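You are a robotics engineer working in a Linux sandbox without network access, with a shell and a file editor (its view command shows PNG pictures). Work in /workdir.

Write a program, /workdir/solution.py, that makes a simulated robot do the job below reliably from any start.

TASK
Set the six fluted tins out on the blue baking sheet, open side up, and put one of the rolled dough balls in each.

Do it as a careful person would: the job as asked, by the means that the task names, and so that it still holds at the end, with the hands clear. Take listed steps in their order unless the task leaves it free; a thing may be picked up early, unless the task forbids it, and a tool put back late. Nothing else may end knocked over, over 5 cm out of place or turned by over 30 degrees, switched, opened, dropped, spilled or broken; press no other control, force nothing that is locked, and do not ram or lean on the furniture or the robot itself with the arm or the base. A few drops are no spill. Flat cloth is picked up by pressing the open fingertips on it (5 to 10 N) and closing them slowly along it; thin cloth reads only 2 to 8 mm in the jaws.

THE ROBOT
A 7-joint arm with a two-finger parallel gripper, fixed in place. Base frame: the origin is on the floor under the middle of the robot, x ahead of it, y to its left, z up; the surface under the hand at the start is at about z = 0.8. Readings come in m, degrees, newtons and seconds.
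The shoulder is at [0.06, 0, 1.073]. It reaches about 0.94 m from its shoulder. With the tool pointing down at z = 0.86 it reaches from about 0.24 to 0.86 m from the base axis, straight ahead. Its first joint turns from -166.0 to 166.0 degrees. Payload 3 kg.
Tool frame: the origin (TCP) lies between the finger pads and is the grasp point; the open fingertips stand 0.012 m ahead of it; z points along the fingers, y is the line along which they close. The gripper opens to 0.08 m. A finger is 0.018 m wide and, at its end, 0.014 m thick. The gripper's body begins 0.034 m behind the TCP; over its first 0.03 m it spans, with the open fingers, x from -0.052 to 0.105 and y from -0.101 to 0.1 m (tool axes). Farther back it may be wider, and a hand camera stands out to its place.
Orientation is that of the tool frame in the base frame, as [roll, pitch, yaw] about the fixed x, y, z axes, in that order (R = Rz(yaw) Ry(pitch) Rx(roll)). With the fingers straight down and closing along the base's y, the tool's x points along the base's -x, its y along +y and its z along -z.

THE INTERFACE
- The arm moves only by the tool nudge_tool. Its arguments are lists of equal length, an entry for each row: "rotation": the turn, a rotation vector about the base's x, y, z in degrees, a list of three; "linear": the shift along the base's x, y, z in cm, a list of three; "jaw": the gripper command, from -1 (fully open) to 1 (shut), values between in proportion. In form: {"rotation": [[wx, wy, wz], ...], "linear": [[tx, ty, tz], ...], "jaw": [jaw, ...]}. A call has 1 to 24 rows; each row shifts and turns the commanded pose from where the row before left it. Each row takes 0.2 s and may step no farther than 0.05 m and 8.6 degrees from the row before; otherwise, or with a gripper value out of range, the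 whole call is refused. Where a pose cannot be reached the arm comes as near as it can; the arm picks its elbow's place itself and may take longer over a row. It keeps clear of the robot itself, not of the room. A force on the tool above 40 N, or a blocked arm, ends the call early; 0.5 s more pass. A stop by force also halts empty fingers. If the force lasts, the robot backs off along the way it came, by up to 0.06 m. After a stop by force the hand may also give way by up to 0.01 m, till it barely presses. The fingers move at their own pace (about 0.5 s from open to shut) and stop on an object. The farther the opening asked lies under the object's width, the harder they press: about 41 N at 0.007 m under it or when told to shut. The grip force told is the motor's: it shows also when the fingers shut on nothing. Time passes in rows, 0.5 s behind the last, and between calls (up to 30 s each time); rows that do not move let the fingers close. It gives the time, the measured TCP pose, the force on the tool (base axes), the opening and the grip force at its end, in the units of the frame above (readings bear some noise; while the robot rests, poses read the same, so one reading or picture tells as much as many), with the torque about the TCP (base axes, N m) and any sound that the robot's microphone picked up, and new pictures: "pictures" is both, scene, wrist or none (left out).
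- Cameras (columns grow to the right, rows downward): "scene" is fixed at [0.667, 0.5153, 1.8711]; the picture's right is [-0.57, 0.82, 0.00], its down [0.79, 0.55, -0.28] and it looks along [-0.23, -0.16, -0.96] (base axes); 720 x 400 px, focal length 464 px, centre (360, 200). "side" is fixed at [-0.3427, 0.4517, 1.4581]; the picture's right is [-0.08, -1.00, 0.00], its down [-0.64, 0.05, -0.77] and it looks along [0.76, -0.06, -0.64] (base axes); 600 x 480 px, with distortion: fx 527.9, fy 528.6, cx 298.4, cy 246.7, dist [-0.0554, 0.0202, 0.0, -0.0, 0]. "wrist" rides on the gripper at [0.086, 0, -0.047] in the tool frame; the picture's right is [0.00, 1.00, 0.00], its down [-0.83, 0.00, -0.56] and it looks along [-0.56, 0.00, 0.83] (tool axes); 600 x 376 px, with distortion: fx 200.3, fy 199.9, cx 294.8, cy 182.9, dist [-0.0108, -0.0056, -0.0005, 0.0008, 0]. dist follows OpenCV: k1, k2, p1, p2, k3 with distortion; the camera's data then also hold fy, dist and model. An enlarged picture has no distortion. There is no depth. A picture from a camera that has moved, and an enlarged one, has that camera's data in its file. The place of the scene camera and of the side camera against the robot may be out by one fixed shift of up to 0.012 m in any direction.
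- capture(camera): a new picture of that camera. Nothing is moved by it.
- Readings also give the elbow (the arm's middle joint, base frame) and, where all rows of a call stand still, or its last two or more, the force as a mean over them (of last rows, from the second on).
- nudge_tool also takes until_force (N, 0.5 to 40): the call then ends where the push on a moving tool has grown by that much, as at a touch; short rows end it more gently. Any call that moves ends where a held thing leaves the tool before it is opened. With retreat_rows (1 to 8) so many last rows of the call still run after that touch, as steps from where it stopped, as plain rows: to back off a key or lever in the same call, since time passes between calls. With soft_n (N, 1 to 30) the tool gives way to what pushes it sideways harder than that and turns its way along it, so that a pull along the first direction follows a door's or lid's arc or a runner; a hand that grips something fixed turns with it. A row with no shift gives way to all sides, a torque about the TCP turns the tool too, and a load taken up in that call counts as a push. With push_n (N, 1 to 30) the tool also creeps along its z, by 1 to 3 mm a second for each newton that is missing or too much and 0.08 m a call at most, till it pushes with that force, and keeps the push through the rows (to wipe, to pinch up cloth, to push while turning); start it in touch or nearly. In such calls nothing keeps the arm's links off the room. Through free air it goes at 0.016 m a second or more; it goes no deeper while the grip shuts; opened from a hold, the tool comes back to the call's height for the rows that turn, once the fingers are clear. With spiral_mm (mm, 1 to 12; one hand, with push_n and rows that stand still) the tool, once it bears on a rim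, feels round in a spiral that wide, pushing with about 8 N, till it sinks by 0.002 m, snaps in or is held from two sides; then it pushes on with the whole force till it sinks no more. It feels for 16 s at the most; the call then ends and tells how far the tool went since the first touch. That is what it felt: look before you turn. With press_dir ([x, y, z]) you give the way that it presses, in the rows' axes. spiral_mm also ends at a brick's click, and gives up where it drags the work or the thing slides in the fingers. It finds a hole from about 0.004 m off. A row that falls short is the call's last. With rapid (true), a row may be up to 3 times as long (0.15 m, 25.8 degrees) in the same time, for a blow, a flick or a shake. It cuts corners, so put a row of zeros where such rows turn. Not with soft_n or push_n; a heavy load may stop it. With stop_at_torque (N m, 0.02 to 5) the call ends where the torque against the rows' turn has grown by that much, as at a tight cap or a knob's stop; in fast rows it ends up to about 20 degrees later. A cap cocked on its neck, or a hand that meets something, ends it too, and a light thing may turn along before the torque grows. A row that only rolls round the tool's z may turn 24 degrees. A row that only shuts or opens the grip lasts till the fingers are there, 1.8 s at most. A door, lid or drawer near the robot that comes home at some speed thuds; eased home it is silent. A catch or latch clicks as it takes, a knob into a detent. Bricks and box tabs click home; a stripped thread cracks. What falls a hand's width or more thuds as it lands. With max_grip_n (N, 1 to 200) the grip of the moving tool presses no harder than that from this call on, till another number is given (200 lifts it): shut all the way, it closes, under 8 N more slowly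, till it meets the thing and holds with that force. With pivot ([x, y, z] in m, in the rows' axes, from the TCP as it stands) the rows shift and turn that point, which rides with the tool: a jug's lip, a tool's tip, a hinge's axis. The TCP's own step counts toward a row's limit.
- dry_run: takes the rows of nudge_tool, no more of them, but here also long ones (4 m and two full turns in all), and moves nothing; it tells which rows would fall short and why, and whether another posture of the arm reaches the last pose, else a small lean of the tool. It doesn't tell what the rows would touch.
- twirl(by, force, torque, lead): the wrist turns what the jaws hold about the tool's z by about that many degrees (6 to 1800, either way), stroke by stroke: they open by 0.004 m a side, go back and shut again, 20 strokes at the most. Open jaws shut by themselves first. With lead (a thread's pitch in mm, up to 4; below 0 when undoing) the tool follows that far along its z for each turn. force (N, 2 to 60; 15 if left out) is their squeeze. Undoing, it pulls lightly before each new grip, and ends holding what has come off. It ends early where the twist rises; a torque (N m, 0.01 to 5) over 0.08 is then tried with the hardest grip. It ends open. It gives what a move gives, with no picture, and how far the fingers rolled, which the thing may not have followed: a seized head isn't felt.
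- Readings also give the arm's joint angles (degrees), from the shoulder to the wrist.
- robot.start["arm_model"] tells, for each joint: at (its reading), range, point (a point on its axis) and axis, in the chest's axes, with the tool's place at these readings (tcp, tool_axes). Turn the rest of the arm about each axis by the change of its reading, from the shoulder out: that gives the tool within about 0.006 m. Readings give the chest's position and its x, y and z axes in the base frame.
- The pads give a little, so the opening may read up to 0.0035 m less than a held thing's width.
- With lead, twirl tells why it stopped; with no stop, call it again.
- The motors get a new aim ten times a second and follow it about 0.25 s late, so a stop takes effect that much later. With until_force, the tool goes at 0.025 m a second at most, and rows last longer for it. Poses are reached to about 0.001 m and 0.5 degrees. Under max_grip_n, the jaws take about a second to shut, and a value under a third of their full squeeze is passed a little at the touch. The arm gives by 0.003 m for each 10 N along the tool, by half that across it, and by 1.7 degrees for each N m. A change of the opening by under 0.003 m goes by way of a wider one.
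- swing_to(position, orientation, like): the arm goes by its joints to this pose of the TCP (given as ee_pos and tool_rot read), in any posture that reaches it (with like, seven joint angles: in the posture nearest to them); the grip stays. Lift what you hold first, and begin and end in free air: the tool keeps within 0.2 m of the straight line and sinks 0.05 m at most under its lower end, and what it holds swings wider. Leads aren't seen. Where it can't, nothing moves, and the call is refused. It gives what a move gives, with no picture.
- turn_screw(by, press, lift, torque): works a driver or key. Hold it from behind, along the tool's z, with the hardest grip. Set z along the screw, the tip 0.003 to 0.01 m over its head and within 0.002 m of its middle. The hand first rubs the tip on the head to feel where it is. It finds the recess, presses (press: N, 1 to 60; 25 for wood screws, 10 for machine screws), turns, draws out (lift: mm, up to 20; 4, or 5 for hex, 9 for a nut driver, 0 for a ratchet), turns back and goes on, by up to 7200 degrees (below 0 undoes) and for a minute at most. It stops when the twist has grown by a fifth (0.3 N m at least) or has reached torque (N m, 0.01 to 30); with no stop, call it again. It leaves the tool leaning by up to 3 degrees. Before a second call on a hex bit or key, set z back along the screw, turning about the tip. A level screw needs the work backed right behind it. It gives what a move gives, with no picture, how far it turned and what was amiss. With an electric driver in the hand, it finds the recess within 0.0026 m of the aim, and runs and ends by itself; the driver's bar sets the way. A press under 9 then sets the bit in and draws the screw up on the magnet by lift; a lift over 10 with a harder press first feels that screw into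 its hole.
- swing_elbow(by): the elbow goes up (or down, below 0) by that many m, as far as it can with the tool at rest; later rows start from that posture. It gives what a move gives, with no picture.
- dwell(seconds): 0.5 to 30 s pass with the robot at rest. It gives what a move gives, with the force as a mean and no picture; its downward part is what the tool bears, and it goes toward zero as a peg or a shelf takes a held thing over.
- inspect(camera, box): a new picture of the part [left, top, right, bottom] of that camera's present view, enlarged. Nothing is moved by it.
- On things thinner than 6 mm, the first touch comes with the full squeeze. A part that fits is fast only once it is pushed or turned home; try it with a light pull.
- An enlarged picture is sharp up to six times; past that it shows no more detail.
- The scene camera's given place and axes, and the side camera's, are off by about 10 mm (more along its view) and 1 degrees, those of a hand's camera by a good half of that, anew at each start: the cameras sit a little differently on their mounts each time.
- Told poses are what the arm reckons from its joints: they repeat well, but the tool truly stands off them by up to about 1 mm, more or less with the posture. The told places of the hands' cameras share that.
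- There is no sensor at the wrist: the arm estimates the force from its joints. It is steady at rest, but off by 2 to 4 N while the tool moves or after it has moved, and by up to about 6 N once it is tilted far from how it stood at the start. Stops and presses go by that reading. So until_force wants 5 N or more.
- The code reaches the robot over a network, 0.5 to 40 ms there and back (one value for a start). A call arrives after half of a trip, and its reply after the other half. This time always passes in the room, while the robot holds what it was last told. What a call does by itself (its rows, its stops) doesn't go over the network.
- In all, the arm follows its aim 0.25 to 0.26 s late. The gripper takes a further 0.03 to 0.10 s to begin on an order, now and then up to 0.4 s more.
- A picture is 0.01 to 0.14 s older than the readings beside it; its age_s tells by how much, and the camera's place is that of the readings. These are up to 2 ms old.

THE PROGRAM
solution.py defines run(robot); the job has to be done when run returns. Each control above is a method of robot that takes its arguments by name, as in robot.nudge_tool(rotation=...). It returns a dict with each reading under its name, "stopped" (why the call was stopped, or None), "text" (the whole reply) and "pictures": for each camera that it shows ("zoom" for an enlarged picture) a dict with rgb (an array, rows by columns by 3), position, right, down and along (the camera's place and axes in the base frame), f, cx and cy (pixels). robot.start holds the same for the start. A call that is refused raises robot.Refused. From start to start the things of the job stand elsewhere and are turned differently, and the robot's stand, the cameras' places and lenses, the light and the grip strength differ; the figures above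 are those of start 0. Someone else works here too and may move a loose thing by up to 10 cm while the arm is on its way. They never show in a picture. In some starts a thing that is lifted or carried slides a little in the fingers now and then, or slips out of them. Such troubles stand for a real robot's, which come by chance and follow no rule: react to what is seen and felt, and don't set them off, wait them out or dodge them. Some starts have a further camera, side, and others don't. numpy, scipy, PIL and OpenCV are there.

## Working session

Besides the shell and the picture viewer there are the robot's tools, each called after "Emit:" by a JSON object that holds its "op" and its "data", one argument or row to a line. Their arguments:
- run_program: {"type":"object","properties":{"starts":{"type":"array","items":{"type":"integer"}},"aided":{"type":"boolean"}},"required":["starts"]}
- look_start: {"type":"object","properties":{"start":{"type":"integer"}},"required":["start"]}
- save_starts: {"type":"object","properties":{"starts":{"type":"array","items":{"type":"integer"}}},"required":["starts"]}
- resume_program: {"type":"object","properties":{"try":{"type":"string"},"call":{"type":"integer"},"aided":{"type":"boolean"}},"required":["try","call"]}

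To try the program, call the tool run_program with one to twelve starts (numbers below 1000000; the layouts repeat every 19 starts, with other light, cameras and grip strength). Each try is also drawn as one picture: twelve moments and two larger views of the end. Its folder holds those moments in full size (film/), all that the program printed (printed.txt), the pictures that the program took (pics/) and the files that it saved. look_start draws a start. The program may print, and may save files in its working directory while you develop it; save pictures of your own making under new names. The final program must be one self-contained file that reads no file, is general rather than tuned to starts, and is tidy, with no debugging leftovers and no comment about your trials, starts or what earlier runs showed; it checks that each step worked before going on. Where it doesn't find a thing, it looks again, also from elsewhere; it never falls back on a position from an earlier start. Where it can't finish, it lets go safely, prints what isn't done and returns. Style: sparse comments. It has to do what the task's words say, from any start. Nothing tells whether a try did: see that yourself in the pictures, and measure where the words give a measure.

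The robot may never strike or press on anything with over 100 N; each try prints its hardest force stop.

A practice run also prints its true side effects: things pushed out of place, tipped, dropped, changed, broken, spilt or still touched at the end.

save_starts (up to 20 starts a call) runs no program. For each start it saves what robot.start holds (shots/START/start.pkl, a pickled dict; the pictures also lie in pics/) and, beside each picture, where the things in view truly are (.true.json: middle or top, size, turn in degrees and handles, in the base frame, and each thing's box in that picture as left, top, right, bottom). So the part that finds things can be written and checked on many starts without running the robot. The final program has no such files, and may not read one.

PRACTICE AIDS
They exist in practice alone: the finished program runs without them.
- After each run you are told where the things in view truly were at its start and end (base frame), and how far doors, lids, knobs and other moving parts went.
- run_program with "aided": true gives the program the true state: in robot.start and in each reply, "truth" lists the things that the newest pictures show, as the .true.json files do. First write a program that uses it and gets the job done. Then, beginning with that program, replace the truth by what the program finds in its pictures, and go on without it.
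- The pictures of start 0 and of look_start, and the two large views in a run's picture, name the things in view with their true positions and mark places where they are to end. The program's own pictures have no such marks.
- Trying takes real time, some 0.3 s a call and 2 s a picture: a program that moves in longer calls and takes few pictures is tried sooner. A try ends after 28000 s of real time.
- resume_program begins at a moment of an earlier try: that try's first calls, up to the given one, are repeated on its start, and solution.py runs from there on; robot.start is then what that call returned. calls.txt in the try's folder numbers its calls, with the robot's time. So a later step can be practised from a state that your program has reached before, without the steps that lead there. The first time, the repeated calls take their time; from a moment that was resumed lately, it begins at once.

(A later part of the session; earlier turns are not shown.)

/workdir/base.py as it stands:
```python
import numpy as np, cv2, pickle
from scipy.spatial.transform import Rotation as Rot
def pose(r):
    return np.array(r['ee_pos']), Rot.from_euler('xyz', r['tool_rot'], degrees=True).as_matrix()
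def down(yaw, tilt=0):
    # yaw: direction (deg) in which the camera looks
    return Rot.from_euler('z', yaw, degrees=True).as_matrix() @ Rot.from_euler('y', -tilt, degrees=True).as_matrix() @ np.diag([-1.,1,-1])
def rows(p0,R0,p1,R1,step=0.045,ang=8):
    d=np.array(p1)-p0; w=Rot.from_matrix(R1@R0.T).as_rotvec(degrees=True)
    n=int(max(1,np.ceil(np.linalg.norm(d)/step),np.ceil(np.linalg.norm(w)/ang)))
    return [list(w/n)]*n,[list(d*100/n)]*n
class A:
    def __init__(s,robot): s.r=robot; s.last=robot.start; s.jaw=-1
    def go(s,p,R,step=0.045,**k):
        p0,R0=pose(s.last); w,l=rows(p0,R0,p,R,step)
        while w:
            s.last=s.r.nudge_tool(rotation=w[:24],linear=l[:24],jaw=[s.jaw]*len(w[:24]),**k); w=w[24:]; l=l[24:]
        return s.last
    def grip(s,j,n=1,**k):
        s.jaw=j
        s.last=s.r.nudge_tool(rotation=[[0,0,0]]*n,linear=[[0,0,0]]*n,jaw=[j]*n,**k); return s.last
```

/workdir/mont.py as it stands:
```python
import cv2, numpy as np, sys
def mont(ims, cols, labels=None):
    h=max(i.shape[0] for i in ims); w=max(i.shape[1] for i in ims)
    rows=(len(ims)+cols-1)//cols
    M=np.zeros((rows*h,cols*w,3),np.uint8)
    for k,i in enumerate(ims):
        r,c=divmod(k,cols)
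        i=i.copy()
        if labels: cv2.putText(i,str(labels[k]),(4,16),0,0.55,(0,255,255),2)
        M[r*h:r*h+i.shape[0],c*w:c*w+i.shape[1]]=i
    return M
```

Emit:
{"op": "run_program", "data": {
  "starts": [0],
  "aided": true
}}

```text
start 0: the program ran to its end; ended at 191 s after 69 calls; force stops 0; side effects: none; picture: runs/005_start0/film.png
truly, at the start (base frame, m): blue baking sheet middle [0.672, 0.191, 0.804], turned -45.0 degrees; fluted tin middle [0.544, 0.627, 0.812], turned -129.0 degrees; fluted tin middle [0.605, 0.336, 0.816], turned 158.0 degrees; fluted tin middle [0.509, 0.421, 0.82], turned 163.0 degrees; fluted tin middle [0.625, 0.443, 0.82], turned -45.0 degrees; fluted tin middle [0.621, 0.571, 0.82], turned -45.0 degrees; fluted tin middle [0.698, 0.506, 0.82], turned 134.0 degrees; dough ball middle [0.319, 0.694, 0.818]; dough ball middle [0.323, 0.627, 0.819]; dough ball middle [0.399, 0.587, 0.82]; dough ball middle [0.458, 0.536, 0.82]; dough ball middle [0.211, 0.746, 0.819]; dough ball middle [0.255, 0.666, 0.82]; dough ball middle [0.343, 0.545, 0.817]; dough ball middle [0.139, 0.741, 0.819]; dough ball middle [0.176, 0.663, 0.82]
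truly, at the end (base frame, m): blue baking sheet middle [0.672, 0.191, 0.804], turned -45.0 degrees; fluted tin middle [0.544, 0.627, 0.812], turned -129.0 degrees; fluted tin middle [0.605, 0.336, 0.816], turned 158.0 degrees; fluted tin middle [0.509, 0.421, 0.82], turned 163.0 degrees; fluted tin middle [0.625, 0.443, 0.82], turned -45.0 degrees; fluted tin middle [0.621, 0.571, 0.82], turned -45.0 degrees; fluted tin middle [0.698, 0.506, 0.82], turned 134.0 degrees; dough ball middle [0.311, 0.692, 0.816]; dough ball middle [0.323, 0.627, 0.818]; dough ball middle [0.643, 0.164, 0.825]; dough ball middle [0.458, 0.536, 0.821]; dough ball middle [0.211, 0.746, 0.819]; dough ball middle [0.258, 0.675, 0.82]; dough ball middle [0.343, 0.544, 0.819]; dough ball middle [0.139, 0.741, 0.819]; dough ball middle [0.176, 0.663, 0.82]
0.0542 0.0517
===== [0.319, 0.694] 0.048338957711321316 0.007 3
     [0.319, 0.694, 0.818] 0.837 0.0517 0.0489
down 105.3 [0.3186, 0.6943, 0.8309] F [-0.8, 0.1, 1.0] w 0.0616 0.0 None []
grip 107.4 [0.3186, 0.6937, 0.8293] F [-1.7, -0.3, 0.1] w 0.0411 0.9 None []
     [0.319, 0.694, 0.818] 0.838 0.0513 0.049
lift 110.0 [0.3189, 0.6937, 0.8804] F [-2.1, -0.2, -2.5] w 0.0409 0.3 None []
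     [0.319, 0.694, 0.866] 0.887 0.052 0.0491
dwell 113.5 [0.3189, 0.6937, 0.8802] F [-2.4, -0.8, -2.6] w 0.0409 0.1 None []
carry 117.3 [0.5347, 0.16, 0.8805] F [-1.3, -0.9, -0.3] w 0.0409 0.0 None []
dwell 125.9 [0.5347, 0.16, 0.8806] F [-1.1, -0.8, -0.3] w 0.0409 0.2 None []
low 127.4 [0.5345, 0.1591, 0.8371] F [0.0, -0.5, 0.9] w 0.0409 0.0 None []
open 128.3 [0.5345, 0.1591, 0.8371] F [-0.1, -0.6, 0.8] w 0.0619 0.1 None []
up 129.2 [0.5331, 0.1591, 0.889] F [-1.2, -1.7, -1.8] w 0.0619 0.0 None []
===== [0.255, 0.666] 0.053198923448852346 0.002 200
     [0.255, 0.666, 0.82] 0.84 0.0549 0.0555
down 136.9 [0.2559, 0.6658, 0.8269] F [-1.6, 0.3, 0.7] w 0.0668 0.0 None []
grip 137.9 [0.256, 0.6661, 0.8258] F [-1.9, 0.2, -0.2] w 0.051 0.1 None []
     [0.255, 0.666, 0.82] 0.841 0.055 0.0551
lift 140.6 [0.2547, 0.6663, 0.8813] F [-1.9, -1.6, -2.2] w 0.0508 0.2 None []
     [0.258, 0.675, 0.82] 0.841 0.0552 0.0553
dwell 144.1 [0.2548, 0.6663, 0.8809] F [-2.1, -1.3, -2.3] w 0.0508 0.2 None []
carry 148.4 [0.5917, 0.2154, 0.8787] F [-1.6, 2.3, -1.2] w 0.0508 0.0 None []
dwell 156.9 [0.5912, 0.2154, 0.8785] F [-1.5, 2.1, -0.9] w 0.0508 0.0 None []
low 157.9 [0.5901, 0.2154, 0.8322] F [-1.3, -0.5, -0.1] w 0.0508 0.0 None []
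open 158.9 [0.5901, 0.2153, 0.8321] F [-1.8, -0.1, 0.4] w 0.0668 0.2 None []
up 159.8 [0.5905, 0.2156, 0.8906] F [-0.3, -1.1, -0.7] w 0.0668 0.0 None []
===== [0.254, 0.586] 0.046 0.006 5
down 165.9 [0.2542, 0.5865, 0.8257] F [1.6, -0.4, 1.0] w 0.0598 0.0 None []
grip 168.5 [0.2542, 0.5866, 0.8261] F [1.6, 0.3, 1.1] w 0.0404 0.6 None []
lift 171.2 [0.2545, 0.5858, 0.8801] F [-2.0, 1.0, -1.4] w 0.0404 0.2 None []
dwell 174.7 [0.2543, 0.5858, 0.8798] F [-2.1, 1.7, -0.9] w 0.0404 0.7 None []
carry 177.6 [0.6464, 0.2728, 0.8798] F [-2.4, 0.3, -1.2] w 0.0404 0.5 None []
dwell 186.1 [0.6465, 0.2722, 0.8802] F [-2.8, -0.3, -0.9] w 0.0402 0.4 None []
low 187.1 [0.6475, 0.2723, 0.8331] F [-1.6, 0.4, -0.2] w 0.0404 0.1 None []
open 188.0 [0.6474, 0.2721, 0.833] F [-1.9, 0.4, 0.0] w 0.0603 0.1 None []
up 189.1 [0.6468, 0.2725, 0.8903] F [-2.8, -0.9, 0.7] w 0.0603 0.1 None []
```

```bash
cd /workdir; cut -c1-260 runs/005_start0/printed.txt | head -72; python3 -c "
import cv2,glob
from mont import mont
f=sorted(glob.glob('runs/005_start0/pics/*_wrist.png'))
n=[x.split('/')[-1][:3] for x in f]
ims=[cv2.resize(cv2.imread(x),None,fx=.6,fy=.6,interpolation=cv2.INTER_AREA) for x in f]
cv2.imwrite('tmp/a.png',mont(ims[1:36],5,n[1:36]))
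"
```

```text
===== [0.458, 0.536] 0.05164600942414818 0.004 200
     [0.458, 0.536, 0.82] 0.84 0.0529 0.0544
down 7.3 [0.4577, 0.5361, 0.8259] F [-1.9, 0.2, 0.2] w 0.066 0.1 None []
grip 8.6 [0.4577, 0.5361, 0.8262] F [-2.2, 0.2, -0.2] w 0.0479 0.0 None []
     [0.458, 0.536, 0.821] 0.841 0.0547 0.0542
lift 11.3 [0.4579, 0.5364, 0.8795] F [-2.4, 0.5, -1.0] w 0.0479 0.1 None []
     [0.458, 0.536, 0.821] 0.841 0.0549 0.0542
dwell 14.8 [0.458, 0.536, 0.8796] F [-1.8, -0.3, 0.4] w 0.0479 0.0 None []
carry 19.3 [0.5876, 0.1057, 0.8798] F [-1.8, 2.3, -1.0] w 0.0479 0.0 None []
dwell 27.9 [0.5876, 0.1057, 0.8799] F [-1.2, 1.2, -1.3] w 0.0479 0.0 None []
low 28.8 [0.5877, 0.1068, 0.8332] F [-1.0, -0.8, -0.1] w 0.0479 0.0 None []
open 29.7 [0.5877, 0.1064, 0.8329] F [-1.1, -0.3, 0.5] w 0.0658 0.1 None []
up 30.6 [0.5864, 0.1064, 0.8901] F [-1.5, 0.3, 0.5] w 0.0658 0.1 None []
===== [0.399, 0.587] 0.05408935925191474 0.007 200
     [0.399, 0.587, 0.82] 0.841 0.0575 0.0547
down 36.7 [0.3995, 0.5869, 0.8263] F [-1.6, 0.3, 1.2] w 0.0679 0.1 None []
grip 37.7 [0.3996, 0.5869, 0.8263] F [-1.9, 0.0, 1.1] w 0.0473 0.1 None []
     [0.399, 0.587, 0.821] 0.842 0.0564 0.0559
lift 40.3 [0.3993, 0.5868, 0.8796] F [-1.4, -1.1, -3.2] w 0.0471 0.4 None []
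     [0.399, 0.587, 0.871] 0.893 0.0565 0.0556
dwell 43.9 [0.3993, 0.5868, 0.8794] F [-1.3, -0.7, -3.0] w 0.0469 0.7 None []
carry 46.6 [0.6437, 0.1614, 0.8794] F [-1.7, 0.8, -0.1] w 0.0469 0.7 None []
     [0.643, 0.162, 0.87] 0.892 0.0569 0.0558
dwell 55.1 [0.6432, 0.1624, 0.8792] F [-1.7, 0.8, 0.5] w 0.0469 1.1 None []
low 56.0 [0.6434, 0.1638, 0.8338] F [-1.3, 0.6, 1.5] w 0.0469 0.6 None []
     [0.643, 0.164, 0.825] 0.847 0.056 0.0562
open 57.0 [0.6434, 0.1636, 0.8333] F [-1.0, 0.5, 1.5] w 0.0681 0.2 None []
up 57.9 [0.6435, 0.1636, 0.89] F [-1.6, -1.9, -2.6] w 0.0681 0.0 None []
     [0.643, 0.164, 0.825] 0.846 0.057 0.0557
===== [0.343, 0.545] 0.04546948696199786 0.012 1
     [0.343, 0.545, 0.817] 0.835 0.0471 0.0479
down 65.1 [0.3432, 0.5456, 0.826] F [-1.0, -1.3, 0.2] w 0.0587 0.0 None []
grip 67.0 [0.3433, 0.5455, 0.8259] F [-1.1, -0.7, -1.1] w 0.04 0.4 None []
     [0.343, 0.545, 0.818] 0.836 0.0473 0.0466
lift 69.7 [0.3431, 0.5447, 0.8797] F [-0.8, -2.4, -1.9] w 0.0362 1.2 None []
     [0.343, 0.545, 0.869] 0.887 0.0472 0.0482
dwell 73.2 [0.3431, 0.5444, 0.8797] F [-0.3, -2.2, -0.9] w 0.0333 0.1 None []
carry 73.9 [0.3442, 0.5436, 0.8799] F [-1.0, -1.0, 0.4] w 0.0333 0.0 stopped in row 1: the held thing left the tool; the commanded pose is now the measured one ['stopped in row 1: the held thing left the tool; the commanded pose is now the measured one']
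dwell 82.5 [0.3429, 0.5443, 0.8802] F [-2.2, 0.1, 0.7] w 0.0333 0.2 None []
low 86.6 [0.6989, 0.2209, 0.8329] F [-1.2, 0.7, -1.5] w 0.0333 0.1 None []
open 87.5 [0.6992, 0.221, 0.8329] F [-0.7, 0.6, -0.5] w 0.0592 0.0 None []
up 88.4 [0.6999, 0.2192, 0.8895] F [-2.6, 0.7, -1.0] w 0.0592 0.1 None []
===== [0.323, 0.627] 0.04997366769883765 0.012 2
     [0.323, 0.627, 0.819] 0.838 0.0535 0.0505
down 94.9 [0.3238, 0.6265, 0.8255] F [-2.3, -0.2, -0.4] w 0.0643 0.1 None []
grip 97.0 [0.3237, 0.6265, 0.8256] F [-2.2, 0.1, -0.2] w 0.0402 1.0 None []
     [0.323, 0.627, 0.82] 0.84 0.053 0.0517
lift 98.2 [0.3232, 0.6262, 0.836] F [-0.5, -0.4, -1.4] w 0.0364 0.8 stopped in row 1: the held thing left the tool; the commanded pose is now the measured one ['stopped in row 1: the held thing left the tool; the commanded pose is now the measured one']
     [0.323, 0.627, 0.829] 0.85 0.0542 0.0517
===== [0.319, 0.694] 0.048338957711321316 0.007 3
     [0.319, 0.694, 0.818] 0.837 0.0517 0.0489
down 105.3 [0.3186, 0.6943, 0.8309] F [-0.8, 0.1, 1.0] w 0.0616 0.0 None []
grip 107.4 [0.3186, 0.6937, 0.8293] F [-1.7, -0.3, 0.1] w 0.0411 0.9 None []
     [0.319, 0.694, 0.818] 0.838 0.0513 0.049
lift 110.0 [0.3189, 0.6937, 0.8804] F [-2.1, -0.2, -2.5] w 0.0409 0.3 None []
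     [0.319, 0.694, 0.866] 0.887 0.052 0.0491
dwell 113.5 [0.3189, 0.6937, 0.8802] F [-2.4, -0.8, -2.6] w 0.0409 0.1 None []
carry 117.3 [0.5347, 0.16, 0.8805] F [-1.3, -0.9, -0.3] w 0.0409 0.0 None []
dwell 125.9 [0.5347, 0.16, 0.8806] F [-1.1, -0.8, -0.3] w 0.0409 0.2 None []
low 127.4 [0.5345, 0.1591, 0.8371] F [0.0, -0.5, 0.9] w 0.0409 0.0 None []
open 128.3 [0.5345, 0.1591, 0.8371] F [-0.1, -0.6, 0.8] w 0.0619 0.1 None []
up 129.2 [0.5331, 0.1591, 0.889] F [-1.2, -1.7, -1.8] w 0.0619 0.0 None []
===== [0.255, 0.666] 0.053198923448852346 0.002 200
     [0.255, 0.666, 0.82] 0.84 0.0549 0.0555
down 136.9 [0.2559, 0.6658, 0.8269] F [-1.6, 0.3, 0.7] w 0.0668 0.0 None []
grip 137.9 [0.256, 0.6661, 0.8258] F [-1.9, 0.2, -0.2] w 0.051 0.1 None []
     [0.255, 0.666, 0.82] 0.841 0.055 0.0551
lift 140.6 [0.2547, 0.6663, 0.8813] F [-1.9, -1.6, -2.2] w 0.0508 0.2 None []
     [0.258, 0.675, 0.82] 0.841 0.0552 0.0553
dwell 144.1 [0.2548, 0.6663, 0.8809] F [-2.1, -1.3, -2.3] w 0.0508 0.2 None []
carry 148.4 [0.5917, 0.2154, 0.8787] F [-1.6, 2.3, -1.2] w 0.0508 0.0 None []
dwell 156.9 [0.5912, 0.2154, 0.8785] F [-1.5, 2.1, -0.9] w 0.0508 0.0 None []
```

View /workdir/tmp/a.png

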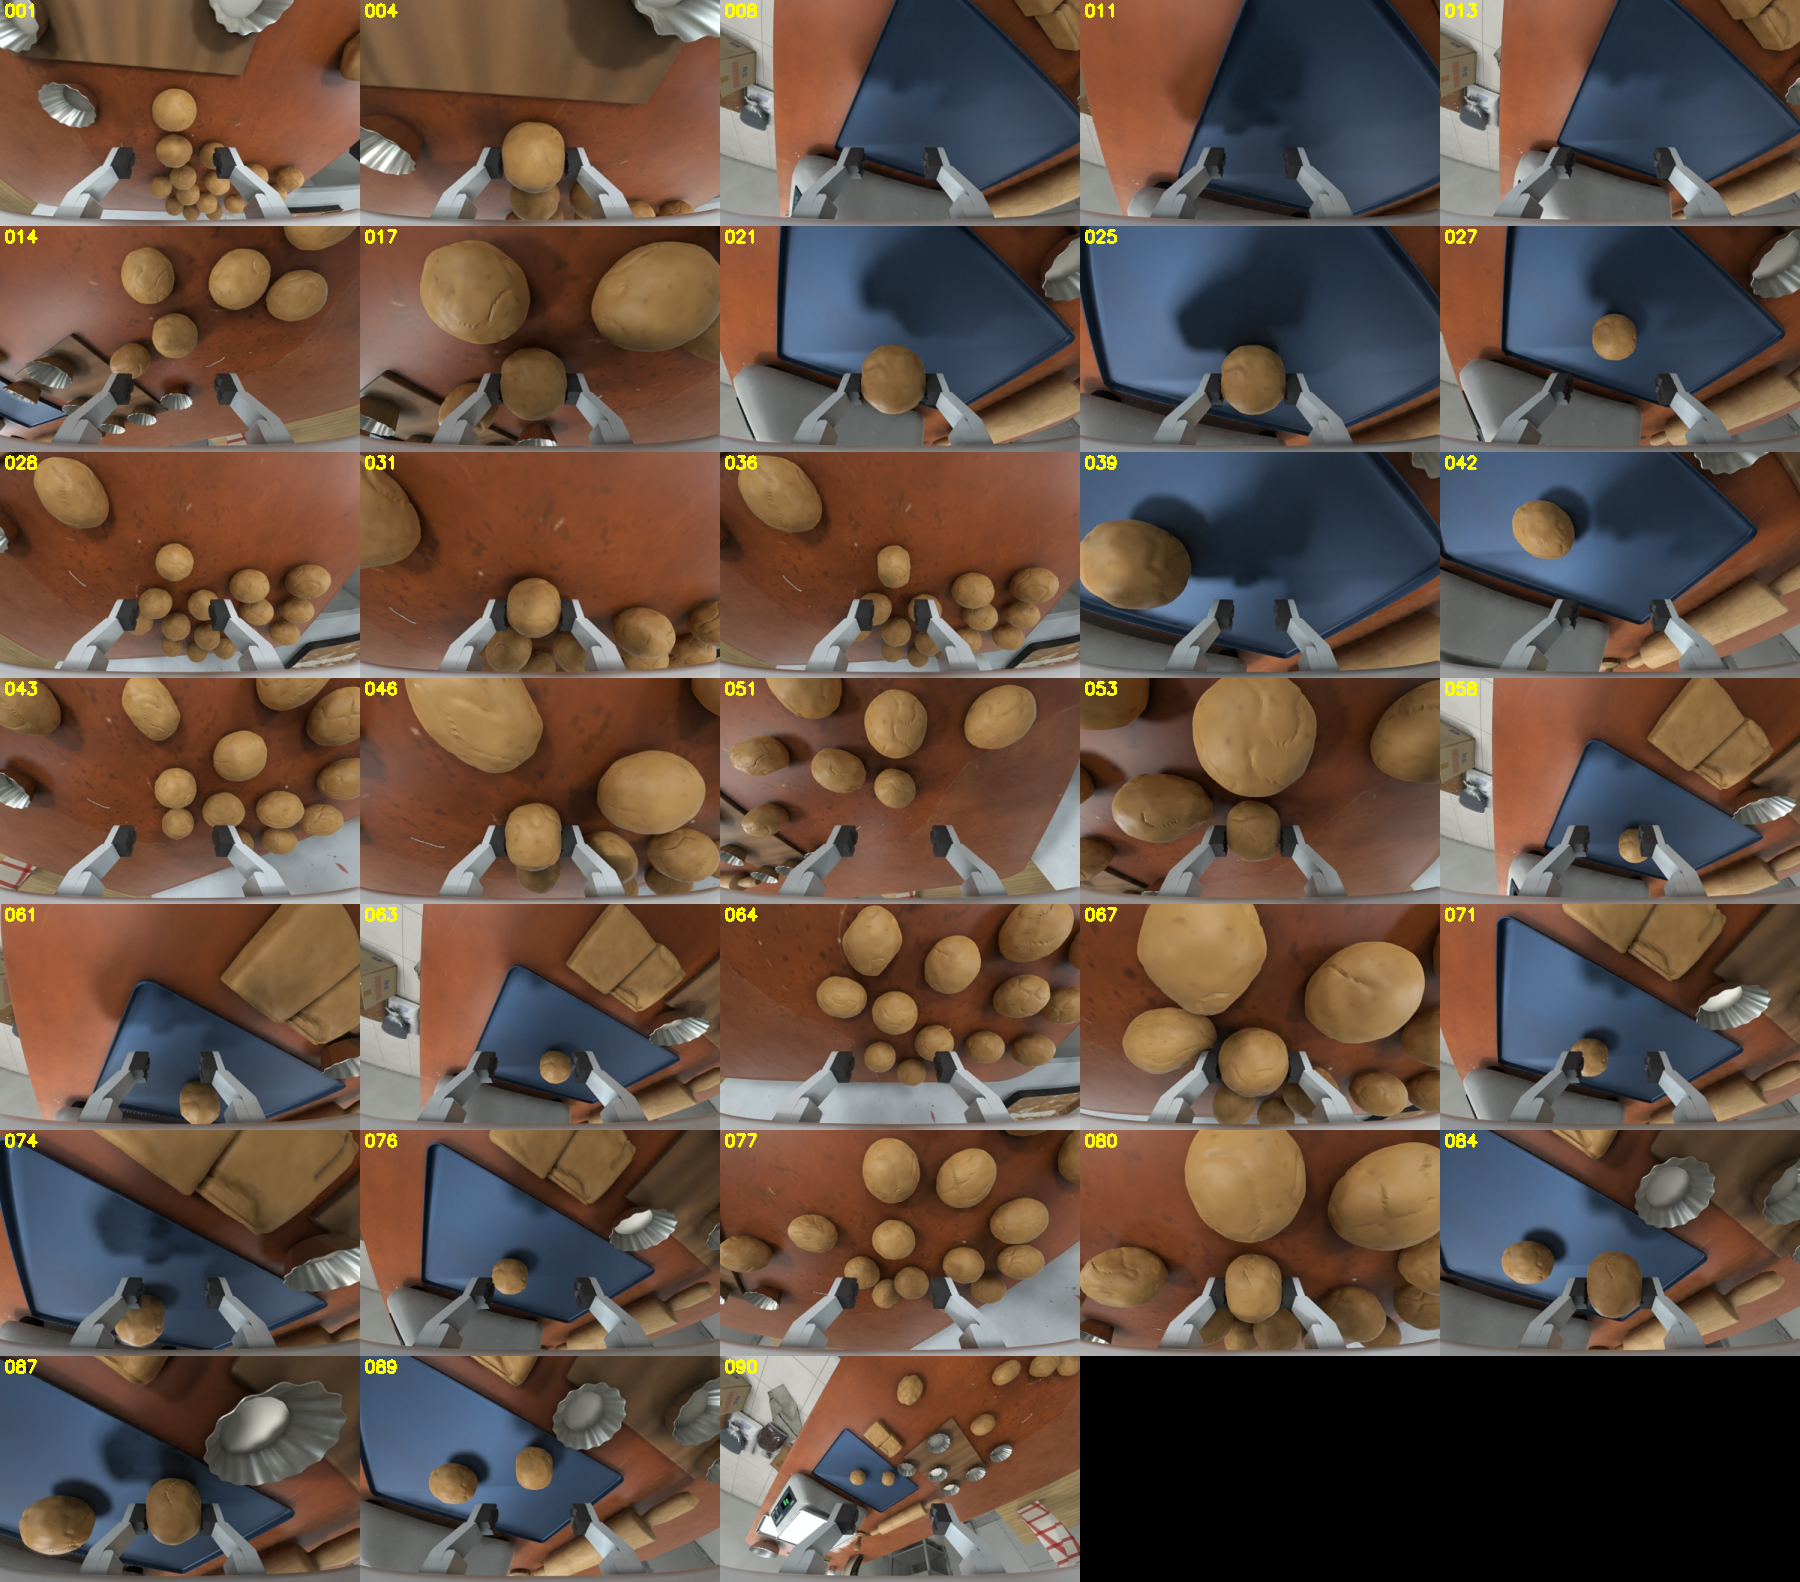

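```bash
cd /workdir; cat base.py > solution.py; cat >> solution.py <<'E'
def near(r,p):
    for t in r['truth']:
        if np.hypot(t['centre'][0]-p[0],t['centre'][1]-p[1])<0.035 and 'ball' in t['name']:
            return t
def jaw(w): return 1-w/0.04
def run(robot):
    a=A(robot)
    B=[(t['centre'][:2],t) for t in robot.start['truth'] if 'ball' in t['name']]
    off=np.array([t['centre'][:2] for t in robot.start['truth'] if 'sheet' in t['name']][0])-[0.672,0.191]
    extra=[list(np.array(e)+off) for e in [[0.231,0.514],[0.167,0.461],[0.109,0.503],[0.166,0.545],[0.254,0.586],[0.046,0.56],[0.109,0.613],[0.1,0.684]]]
    allb=[b[0] for b in B]+extra
    def best(p):
        az=np.degrees(np.arctan2(p[1],p[0]-0.06))
        def cl(y):
            u=np.array([-np.sin(np.radians(y)),np.cos(np.radians(y))])
            return min(np.linalg.norm(np.array(p)+s*0.04*u-q) for s in (1,-1) for q in allb if q!=p)
        return max(range(int(az)-85,int(az)+85,5),key=cl)
    def rel(r,p):
        t=near(r,p)
        return '%s dz=%s f=%s %s'%(r['width'],None if t is None else round(1000*(t['centre'][2]-r['ee_pos'][2]),1),r['finger_force'],'STOP' if r['stopped'] else '')
    def ball(p,t,d,sq,h):
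        print('=====',p,'d',round(d,4),'top',t['top_z'],'sq',sq,'h',h)
        y=best(p); R=down(y)
        a.jaw=jaw(d+0.010)
        a.go([*p,0.89],down((y+a.yaw)/2),pictures='none'); a.yaw=y
        a.go([*p,0.89],R,pictures='wrist')
        a.go([*p,h],R,step=0.02,pictures='none')
        print(' grip',rel(a.grip(jaw(d-sq),pictures='none'),p))
        print(' lift',rel(a.go([*p,0.875],R,step=0.01,pictures='none'),p))
        q=np.array(p)+[0.05,-0.15]
        a.go([*q,0.875],R,pictures='none')
        print(' back',rel(a.go([*p,0.875],R,pictures='none'),p))
        print(' wait',rel(robot.dwell(seconds=12),p))
        robot.capture(camera='wrist')
        print(' low',rel(a.go([*p,h+0.012],R,step=0.02,pictures='none'),p))
        a.grip(jaw(d+0.010),pictures='none')
        a.go([*p,0.89],R,pictures='wrist'); print(near(a.last,p))
    a.yaw=0
    B.sort(key=lambda b:b[0][1])
    cfg=[(sq,h) for sq in (0.005,0.007,0.009) for h in (0.8145,0.8175,0.8205)]
    k=int(robot.start['ee_pos'][0]*1000)%9
    cfg=cfg[k:]+cfg[:k]
    for (p,t),(sq,h) in zip(B,cfg):
        cn=np.array(t['corners']); d=(np.linalg.norm(cn[0]-cn[2])+np.linalg.norm(cn[1]-cn[3]))/2
        ball(p,t,d,sq,h)
E
```

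```text
(no output)
```

Emit:
{"op": "run_program", "data": {
  "starts": [0,19,8],
  "aided": true
}}

```text
start 0: the program ran to its end; ended at 239 s after 108 calls; force stops 0; side effects: none; picture: runs/006_start0/film.png
truly, at the start (base frame, m): blue baking sheet middle [0.672, 0.191, 0.804], turned -45.0 degrees; fluted tin middle [0.544, 0.627, 0.812], turned -129.0 degrees; fluted tin middle [0.605, 0.336, 0.816], turned 158.0 degrees; fluted tin middle [0.509, 0.421, 0.82], turned 163.0 degrees; fluted tin middle [0.625, 0.443, 0.82], turned -45.0 degrees; fluted tin middle [0.621, 0.571, 0.82], turned -45.0 degrees; fluted tin middle [0.698, 0.506, 0.82], turned 134.0 degrees; dough ball middle [0.319, 0.694, 0.818]; dough ball middle [0.323, 0.627, 0.819]; dough ball middle [0.399, 0.587, 0.82]; dough ball middle [0.458, 0.536, 0.82]; dough ball middle [0.211, 0.746, 0.819]; dough ball middle [0.255, 0.666, 0.82]; dough ball middle [0.343, 0.545, 0.817]; dough ball middle [0.139, 0.741, 0.819]; dough ball middle [0.176, 0.663, 0.82]
truly, at the end (base frame, m): blue baking sheet middle [0.672, 0.191, 0.804], turned -45.0 degrees; fluted tin middle [0.544, 0.627, 0.812], turned -129.0 degrees; fluted tin middle [0.605, 0.336, 0.816], turned 158.0 degrees; fluted tin middle [0.509, 0.421, 0.82], turned 163.0 degrees; fluted tin middle [0.625, 0.443, 0.82], turned -45.0 degrees; fluted tin middle [0.621, 0.571, 0.82], turned -45.0 degrees; fluted tin middle [0.698, 0.506, 0.82], turned 134.0 degrees; dough ball middle [0.319, 0.694, 0.818]; dough ball middle [0.323, 0.623, 0.82]; dough ball middle [0.398, 0.586, 0.819]; dough ball middle [0.459, 0.536, 0.821]; dough ball middle [0.21, 0.747, 0.819]; dough ball middle [0.258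, 0.667, 0.821]; dough ball middle [0.343, 0.544, 0.818]; dough ball middle [0.137, 0.741, 0.819]; dough ball middle [0.177, 0.66, 0.82]
4 dz=-53.4 f=0.1 
 back 0.0514 dz=-53.7 f=0.0 
 wait 0.0514 dz=-53.8 f=0.1 
 low 0.0516 dz=-9.2 f=0.6 
{'name': 'dough ball', 'centre': [0.398, 0.586, 0.819], 'corners': [[0.423, 0.6, 0.822], [0.381, 0.607, 0.817], [0.374, 0.569, 0.811], [0.414, 0.563, 0.814]], 'top_z': 0.84}
===== [0.323, 0.627] d 0.052 top 0.838 sq 0.005 h 0.8175
 grip 0.0466 dz=1.7 f=0.8 
 lift 0.0466 dz=-0.9 f=0.2 
 back 0.0466 dz=-3.5 f=0.2 
 wait 0.0466 dz=-4.9 f=0.1 
 low 0.0466 dz=-5.1 f=0.3 
{'name': 'dough ball', 'centre': [0.323, 0.623, 0.82], 'corners': [[0.338, 0.645, 0.819], [0.302, 0.638, 0.82], [0.304, 0.605, 0.817], [0.341, 0.605, 0.815]], 'top_z': 0.838}
===== [0.176, 0.663] d 0.0548 top 0.841 sq 0.005 h 0.8205
 grip 0.0498 dz=-0.4 f=0.6 
 lift 0.0496 dz=-3.2 f=0.0 
 back 0.0496 dz=-6.8 f=0.1 
 wait 0.0496 dz=-7.1 f=0.6 
 low 0.0496 dz=-7.8 f=0.3 
{'name': 'dough ball', 'centre': [0.177, 0.66, 0.82], 'corners': [[0.202, 0.672, 0.821], [0.162, 0.683, 0.817], [0.156, 0.644, 0.816], [0.195, 0.638, 0.816]], 'top_z': 0.841}
===== [0.255, 0.666] d 0.0552 top 0.84 sq 0.007 h 0.8145
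 grip 0.0479 dz=6.0 f=1.0 
 lift 0.0479 dz=3.3 f=0.9 
 back 0.0479 dz=1.2 f=0.2 
 wait 0.0479 dz=-9.8 f=0.6 
 low 0.0479 dz=-6.1 f=0.3 
{'name': 'dough ball', 'centre': [0.258, 0.667, 0.821], 'corners': [[0.267, 0.694, 0.825], [0.232, 0.672, 0.819], [0.251, 0.639, 0.822], [0.285, 0.657, 0.817]], 'top_z': 0.842}
===== [0.319, 0.694] d 0.0503 top 0.837 sq 0.007 h 0.8175
 grip 0.0433 dz=0.1 f=0.0 
 lift 0.0433 dz=-1.5 f=0.1 
 back 0.0433 dz=-1.8 f=0.3 
 wait 0.0433 dz=-2.3 f=0.2 
 low 0.0433 dz=-2.7 f=0.7 
{'name': 'dough ball', 'centre': [0.319, 0.694, 0.818], 'corners': [[0.344, 0.702, 0.817], [0.313, 0.719, 0.819], [0.296, 0.686, 0.819], [0.326, 0.67, 0.819]], 'top_z': 0.837}
===== [0.139, 0.741] d 0.0516 top 0.839 sq 0.007 h 0.8205
 grip 0.0444 dz=-1.1 f=0.8 
 lift 0.0442 dz=-3.8 f=0.2 
 back 0.0442 dz=-4.3 f=0.8 
 wait 0.0442 dz=-5.5 f=0.1 
 low 0.0442 dz=-4.8 f=1.3 
{'name': 'dough ball', 'centre': [0.137, 0.741, 0.819], 'corners': [[0.163, 0.738, 0.815], [0.133, 0.766, 0.818], [0.112, 0.734, 0.821], [0.134, 0.714, 0.815]], 'top_z': 0.839}
===== [0.211, 0.746] d 0.0513 top 0.838 sq 0.009 h 0.8145
 grip 0.0426 dz=4.7 f=0.8 
 lift 0.0424 dz=3.0 f=0.1 
 back 0.0424 dz=3.4 f=0.2 
 wait 0.0424 dz=3.3 f=0.1 
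 low 0.0424 dz=3.0 f=0.9 
{'name': 'dough ball', 'centre': [0.21, 0.747, 0.819], 'corners': [[0.23, 0.765, 0.814], [0.193, 0.767, 0.816], [0.192, 0.73, 0.815], [0.23, 0.728, 0.815]], 'top_z': 0.839}

start 19: the program ran to its end; ended at 233 s after 108 calls; force stops 0; side effects: none; picture: runs/006_start19/film.png
truly, at the start (base frame, m): blue baking sheet middle [0.672, 0.191, 0.804], turned -45.0 degrees; fluted tin middle [0.544, 0.628, 0.812], turned -129.0 degrees; fluted tin middle [0.604, 0.336, 0.816], turned 158.0 degrees; fluted tin middle [0.509, 0.422, 0.82], turned 163.0 degrees; fluted tin middle [0.625, 0.443, 0.82], turned -45.0 degrees; fluted tin middle [0.621, 0.572, 0.82], turned -45.0 degrees; fluted tin middle [0.698, 0.506, 0.82], turned 134.0 degrees; dough ball middle [0.319, 0.694, 0.818]; dough ball middle [0.323, 0.627, 0.819]; dough ball middle [0.399, 0.587, 0.82]; dough ball middle [0.458, 0.536, 0.82]; dough ball middle [0.21, 0.747, 0.819]; dough ball middle [0.255, 0.666, 0.82]; dough ball middle [0.342, 0.545, 0.817]; dough ball middle [0.138, 0.741, 0.819]; dough ball middle [0.176, 0.663, 0.82]
truly, at the end (base frame, m): blue baking sheet middle [0.672, 0.191, 0.804], turned -45.0 degrees; fluted tin middle [0.544, 0.628, 0.812], turned -129.0 degrees; fluted tin middle [0.604, 0.336, 0.816], turned 158.0 degrees; fluted tin middle [0.509, 0.422, 0.82], turned 163.0 degrees; fluted tin middle [0.625, 0.443, 0.82], turned -45.0 degrees; fluted tin middle [0.621, 0.572, 0.82], turned -45.0 degrees; fluted tin middle [0.698, 0.506, 0.82], turned 134.0 degrees; dough ball middle [0.318, 0.695, 0.818]; dough ball middle [0.324, 0.621, 0.82]; dough ball middle [0.399, 0.568, 0.816]; dough ball middle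 [0.469, 0.5, 0.824]; dough ball middle [0.21, 0.748, 0.819]; dough ball middle [0.256, 0.667, 0.821]; dough ball middle [0.342, 0.545, 0.818]; dough ball middle [0.138, 0.743, 0.819]; dough ball middle [0.176, 0.663, 0.821]
z=-5.7 f=0.4 
 back 0.0505 dz=-53.8 f=0.1 
 wait 0.0505 dz=-53.8 f=0.0 
 low 0.0509 dz=-19.8 f=0.4 
{'name': 'dough ball', 'centre': [0.399, 0.568, 0.816], 'corners': [[0.401, 0.597, 0.819], [0.367, 0.561, 0.811], [0.396, 0.536, 0.813], [0.43, 0.568, 0.817]], 'top_z': 0.834}
===== [0.323, 0.627] d 0.0524 top 0.838 sq 0.007 h 0.8145
 grip 0.0456 dz=4.5 f=0.2 
 lift 0.0452 dz=1.5 f=0.4 
 back 0.0452 dz=1.0 f=0.4 
 wait 0.0452 dz=-3.2 f=0.1 
 low 0.0452 dz=-2.7 f=0.1 
{'name': 'dough ball', 'centre': [0.324, 0.621, 0.82], 'corners': [[0.337, 0.645, 0.819], [0.302, 0.636, 0.82], [0.306, 0.602, 0.815], [0.345, 0.608, 0.82]], 'top_z': 0.838}
===== [0.176, 0.663] d 0.0548 top 0.841 sq 0.007 h 0.8175
 grip 0.0479 dz=2.4 f=0.3 
 lift 0.0479 dz=-0.4 f=0.3 
 back 0.0479 dz=-1.7 f=0.3 
 wait 0.0479 dz=-1.7 f=0.1 
 low 0.0479 dz=-1.7 f=0.3 
{'name': 'dough ball', 'centre': [0.176, 0.663, 0.821], 'corners': [[0.192, 0.686, 0.823], [0.161, 0.685, 0.817], [0.155, 0.646, 0.816], [0.195, 0.641, 0.816]], 'top_z': 0.841}
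===== [0.255, 0.666] d 0.0551 top 0.84 sq 0.007 h 0.8205
 grip 0.0479 dz=-0.8 f=0.8 
 lift 0.0479 dz=-3.8 f=0.7 
 back 0.0479 dz=-5.3 f=0.4 
 wait 0.0479 dz=-16.6 f=0.5 
 low 0.0479 dz=-12.7 f=0.2 
{'name': 'dough ball', 'centre': [0.256, 0.667, 0.821], 'corners': [[0.265, 0.695, 0.825], [0.23, 0.672, 0.819], [0.249, 0.639, 0.823], [0.284, 0.663, 0.821]], 'top_z': 0.842}
===== [0.319, 0.694] d 0.0504 top 0.837 sq 0.009 h 0.8145
 grip 0.0433 dz=2.5 f=0.0 
 lift 0.0414 dz=0.8 f=0.3 
 back 0.0414 dz=0.9 f=0.6 
 wait 0.0414 dz=0.6 f=0.3 
 low 0.0414 dz=0.3 f=0.2 
{'name': 'dough ball', 'centre': [0.318, 0.695, 0.818], 'corners': [[0.343, 0.703, 0.817], [0.312, 0.72, 0.819], [0.295, 0.687, 0.819], [0.326, 0.671, 0.819]], 'top_z': 0.837}
===== [0.138, 0.741] d 0.0515 top 0.839 sq 0.009 h 0.8175
 grip 0.0426 dz=1.4 f=1.0 
 lift 0.0426 dz=-0.8 f=0.7 
 back 0.0426 dz=-1.3 f=0.7 
 wait 0.0426 dz=-0.9 f=0.4 
 low 0.0426 dz=-1.8 f=0.6 
{'name': 'dough ball', 'centre': [0.138, 0.743, 0.819], 'corners': [[0.164, 0.74, 0.816], [0.133, 0.768, 0.818], [0.113, 0.736, 0.821], [0.135, 0.716, 0.815]], 'top_z': 0.839}
===== [0.21, 0.747] d 0.0513 top 0.838 sq 0.009 h 0.8205
 grip 0.0426 dz=-2.1 f=0.4 
 lift 0.0426 dz=-3.4 f=0.5 
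 back 0.0426 dz=-4.2 f=0.7 
 wait 0.0426 dz=-4.1 f=0.5 
 low 0.0426 dz=-4.3 f=0.3 
{'name': 'dough ball', 'centre': [0.21, 0.748, 0.819], 'corners': [[0.23, 0.765, 0.814], [0.186, 0.76, 0.817], [0.191, 0.731, 0.815], [0.235, 0.736, 0.82]], 'top_z': 0.839}

start 8: the program ran to its end; ended at 235 s after 108 calls; force stops 0; side effects: none; picture: runs/006_start8/film.png
truly, at the start (base frame, m): blue baking sheet middle [0.707, 0.156, 0.804], turned -45.0 degrees; fluted tin middle [0.546, 0.413, 0.82], turned -37.0 degrees; fluted tin middle [0.411, 0.391, 0.812], turned -50.0 degrees; fluted tin middle [0.607, 0.332, 0.82], turned -145.0 degrees; fluted tin middle [0.654, 0.422, 0.82], turned -46.0 degrees; fluted tin middle [0.606, 0.548, 0.82], turned 114.0 degrees; fluted tin middle [0.717, 0.483, 0.82], turned -46.0 degrees; dough ball middle [0.355, 0.658, 0.818]; dough ball middle [0.358, 0.592, 0.819]; dough ball middle [0.434, 0.551, 0.82]; dough ball middle [0.493, 0.5, 0.82]; dough ball middle [0.246, 0.711, 0.819]; dough ball middle [0.29, 0.63, 0.82]; dough ball middle [0.378, 0.51, 0.817]; dough ball middle [0.174, 0.705, 0.819]; dough ball middle [0.212, 0.628, 0.82]
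truly, at the end (base frame, m): blue baking sheet middle [0.707, 0.156, 0.804], turned -45.0 degrees; fluted tin middle [0.546, 0.413, 0.82], turned -37.0 degrees; fluted tin middle [0.411, 0.391, 0.812], turned -50.0 degrees; fluted tin middle [0.607, 0.332, 0.82], turned -145.0 degrees; fluted tin middle [0.654, 0.422, 0.82], turned -46.0 degrees; fluted tin middle [0.606, 0.548, 0.82], turned 114.0 degrees; fluted tin middle [0.717, 0.483, 0.82], turned -46.0 degrees; dough ball middle [0.354, 0.657, 0.818]; dough ball middle [0.359, 0.59, 0.819]; dough ball middle [0.445, 0.548, 0.82]; dough ball middle [0.494, 0.501, 0.819]; dough ball middle [0.246, 0.71, 0.819]; dough ball middle [0.294, 0.63, 0.821]; dough ball middle [0.381, 0.511, 0.818]; dough ball middle [0.174, 0.705, 0.819]; dough ball middle [0.21, 0.627, 0.819]
0511 dz=-53.3 f=0.0 
 back 0.0511 dz=-54.3 f=0.0 
 wait 0.0511 dz=-53.9 f=0.0 
 low 0.0514 dz=-13.1 f=0.4 
{'name': 'dough ball', 'centre': [0.445, 0.548, 0.82], 'corners': [[0.468, 0.566, 0.816], [0.429, 0.57, 0.816], [0.425, 0.527, 0.818], [0.467, 0.53, 0.819]], 'top_z': 0.84}
===== [0.358, 0.592] d 0.052 top 0.838 sq 0.007 h 0.8145
 grip 0.0448 dz=4.4 f=0.2 
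 lift 0.0448 dz=2.0 f=0.2 
 back 0.0448 dz=1.1 f=0.1 
 wait 0.0448 dz=0.2 f=0.4 
 low 0.0448 dz=0.1 f=0.2 
{'name': 'dough ball', 'centre': [0.359, 0.59, 0.819], 'corners': [[0.374, 0.613, 0.819], [0.338, 0.606, 0.82], [0.341, 0.572, 0.816], [0.377, 0.572, 0.815]], 'top_z': 0.839}
===== [0.212, 0.628] d 0.0542 top 0.841 sq 0.007 h 0.8175
 grip 0.0459 dz=3.2 f=1.6 
 lift 0.0474 dz=-54.2 f=0.0 
 back 0.0474 dz=-54.1 f=0.0 
 wait 0.0474 dz=-54.4 f=0.1 
 low 0.0474 dz=-11.9 f=0.2 
{'name': 'dough ball', 'centre': [0.21, 0.627, 0.819], 'corners': [[0.233, 0.644, 0.816], [0.195, 0.65, 0.817], [0.187, 0.612, 0.812], [0.23, 0.605, 0.813]], 'top_z': 0.84}
===== [0.29, 0.63] d 0.0548 top 0.84 sq 0.007 h 0.8205
 grip 0.0477 dz=-1.4 f=0.5 
 lift 0.0477 dz=-4.0 f=0.3 
 back 0.0477 dz=-5.9 f=0.5 
 wait 0.0474 dz=-15.6 f=0.5 
 low 0.0477 dz=-12.0 f=0.6 
{'name': 'dough ball', 'centre': [0.294, 0.63, 0.821], 'corners': [[0.303, 0.658, 0.825], [0.268, 0.636, 0.819], [0.286, 0.603, 0.822], [0.322, 0.626, 0.821]], 'top_z': 0.842}
===== [0.355, 0.658] d 0.0501 top 0.837 sq 0.009 h 0.8145
 grip 0.0407 dz=3.4 f=1.0 
 lift 0.0407 dz=1.6 f=0.0 
 back 0.0407 dz=1.5 f=0.8 
 wait 0.0407 dz=1.2 f=0.1 
 low 0.0407 dz=0.9 f=0.2 
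{'name': 'dough ball', 'centre': [0.354, 0.657, 0.818], 'corners': [[0.379, 0.666, 0.817], [0.348, 0.682, 0.819], [0.331, 0.649, 0.82], [0.361, 0.633, 0.819]], 'top_z': 0.837}
===== [0.174, 0.705] d 0.0519 top 0.839 sq 0.009 h 0.8175
 grip 0.0433 dz=2.9 f=0.5 
 lift 0.0433 dz=1.0 f=0.2 
 back 0.0433 dz=-0.5 f=0.1 
 wait 0.0433 dz=-0.4 f=0.5 
 low 0.0433 dz=-0.2 f=0.1 
{'name': 'dough ball', 'centre': [0.174, 0.705, 0.819], 'corners': [[0.2, 0.712, 0.82], [0.17, 0.73, 0.817], [0.15, 0.698, 0.822], [0.171, 0.679, 0.815]], 'top_z': 0.839}
===== [0.246, 0.711] d 0.0513 top 0.838 sq 0.009 h 0.8205
 grip 0.0418 dz=-1.4 f=0.1 
 lift 0.0418 dz=-55.2 f=0.1 
 back 0.0418 dz=-54.4 f=0.0 
 wait 0.0418 dz=-54.4 f=0.1 
 low 0.0418 dz=-14.0 f=0.1 
{'name': 'dough ball', 'centre': [0.246, 0.71, 0.819], 'corners': [[0.267, 0.727, 0.815], [0.222, 0.722, 0.818], [0.226, 0.694, 0.815], [0.272, 0.699, 0.82]], 'top_z': 0.84}
```

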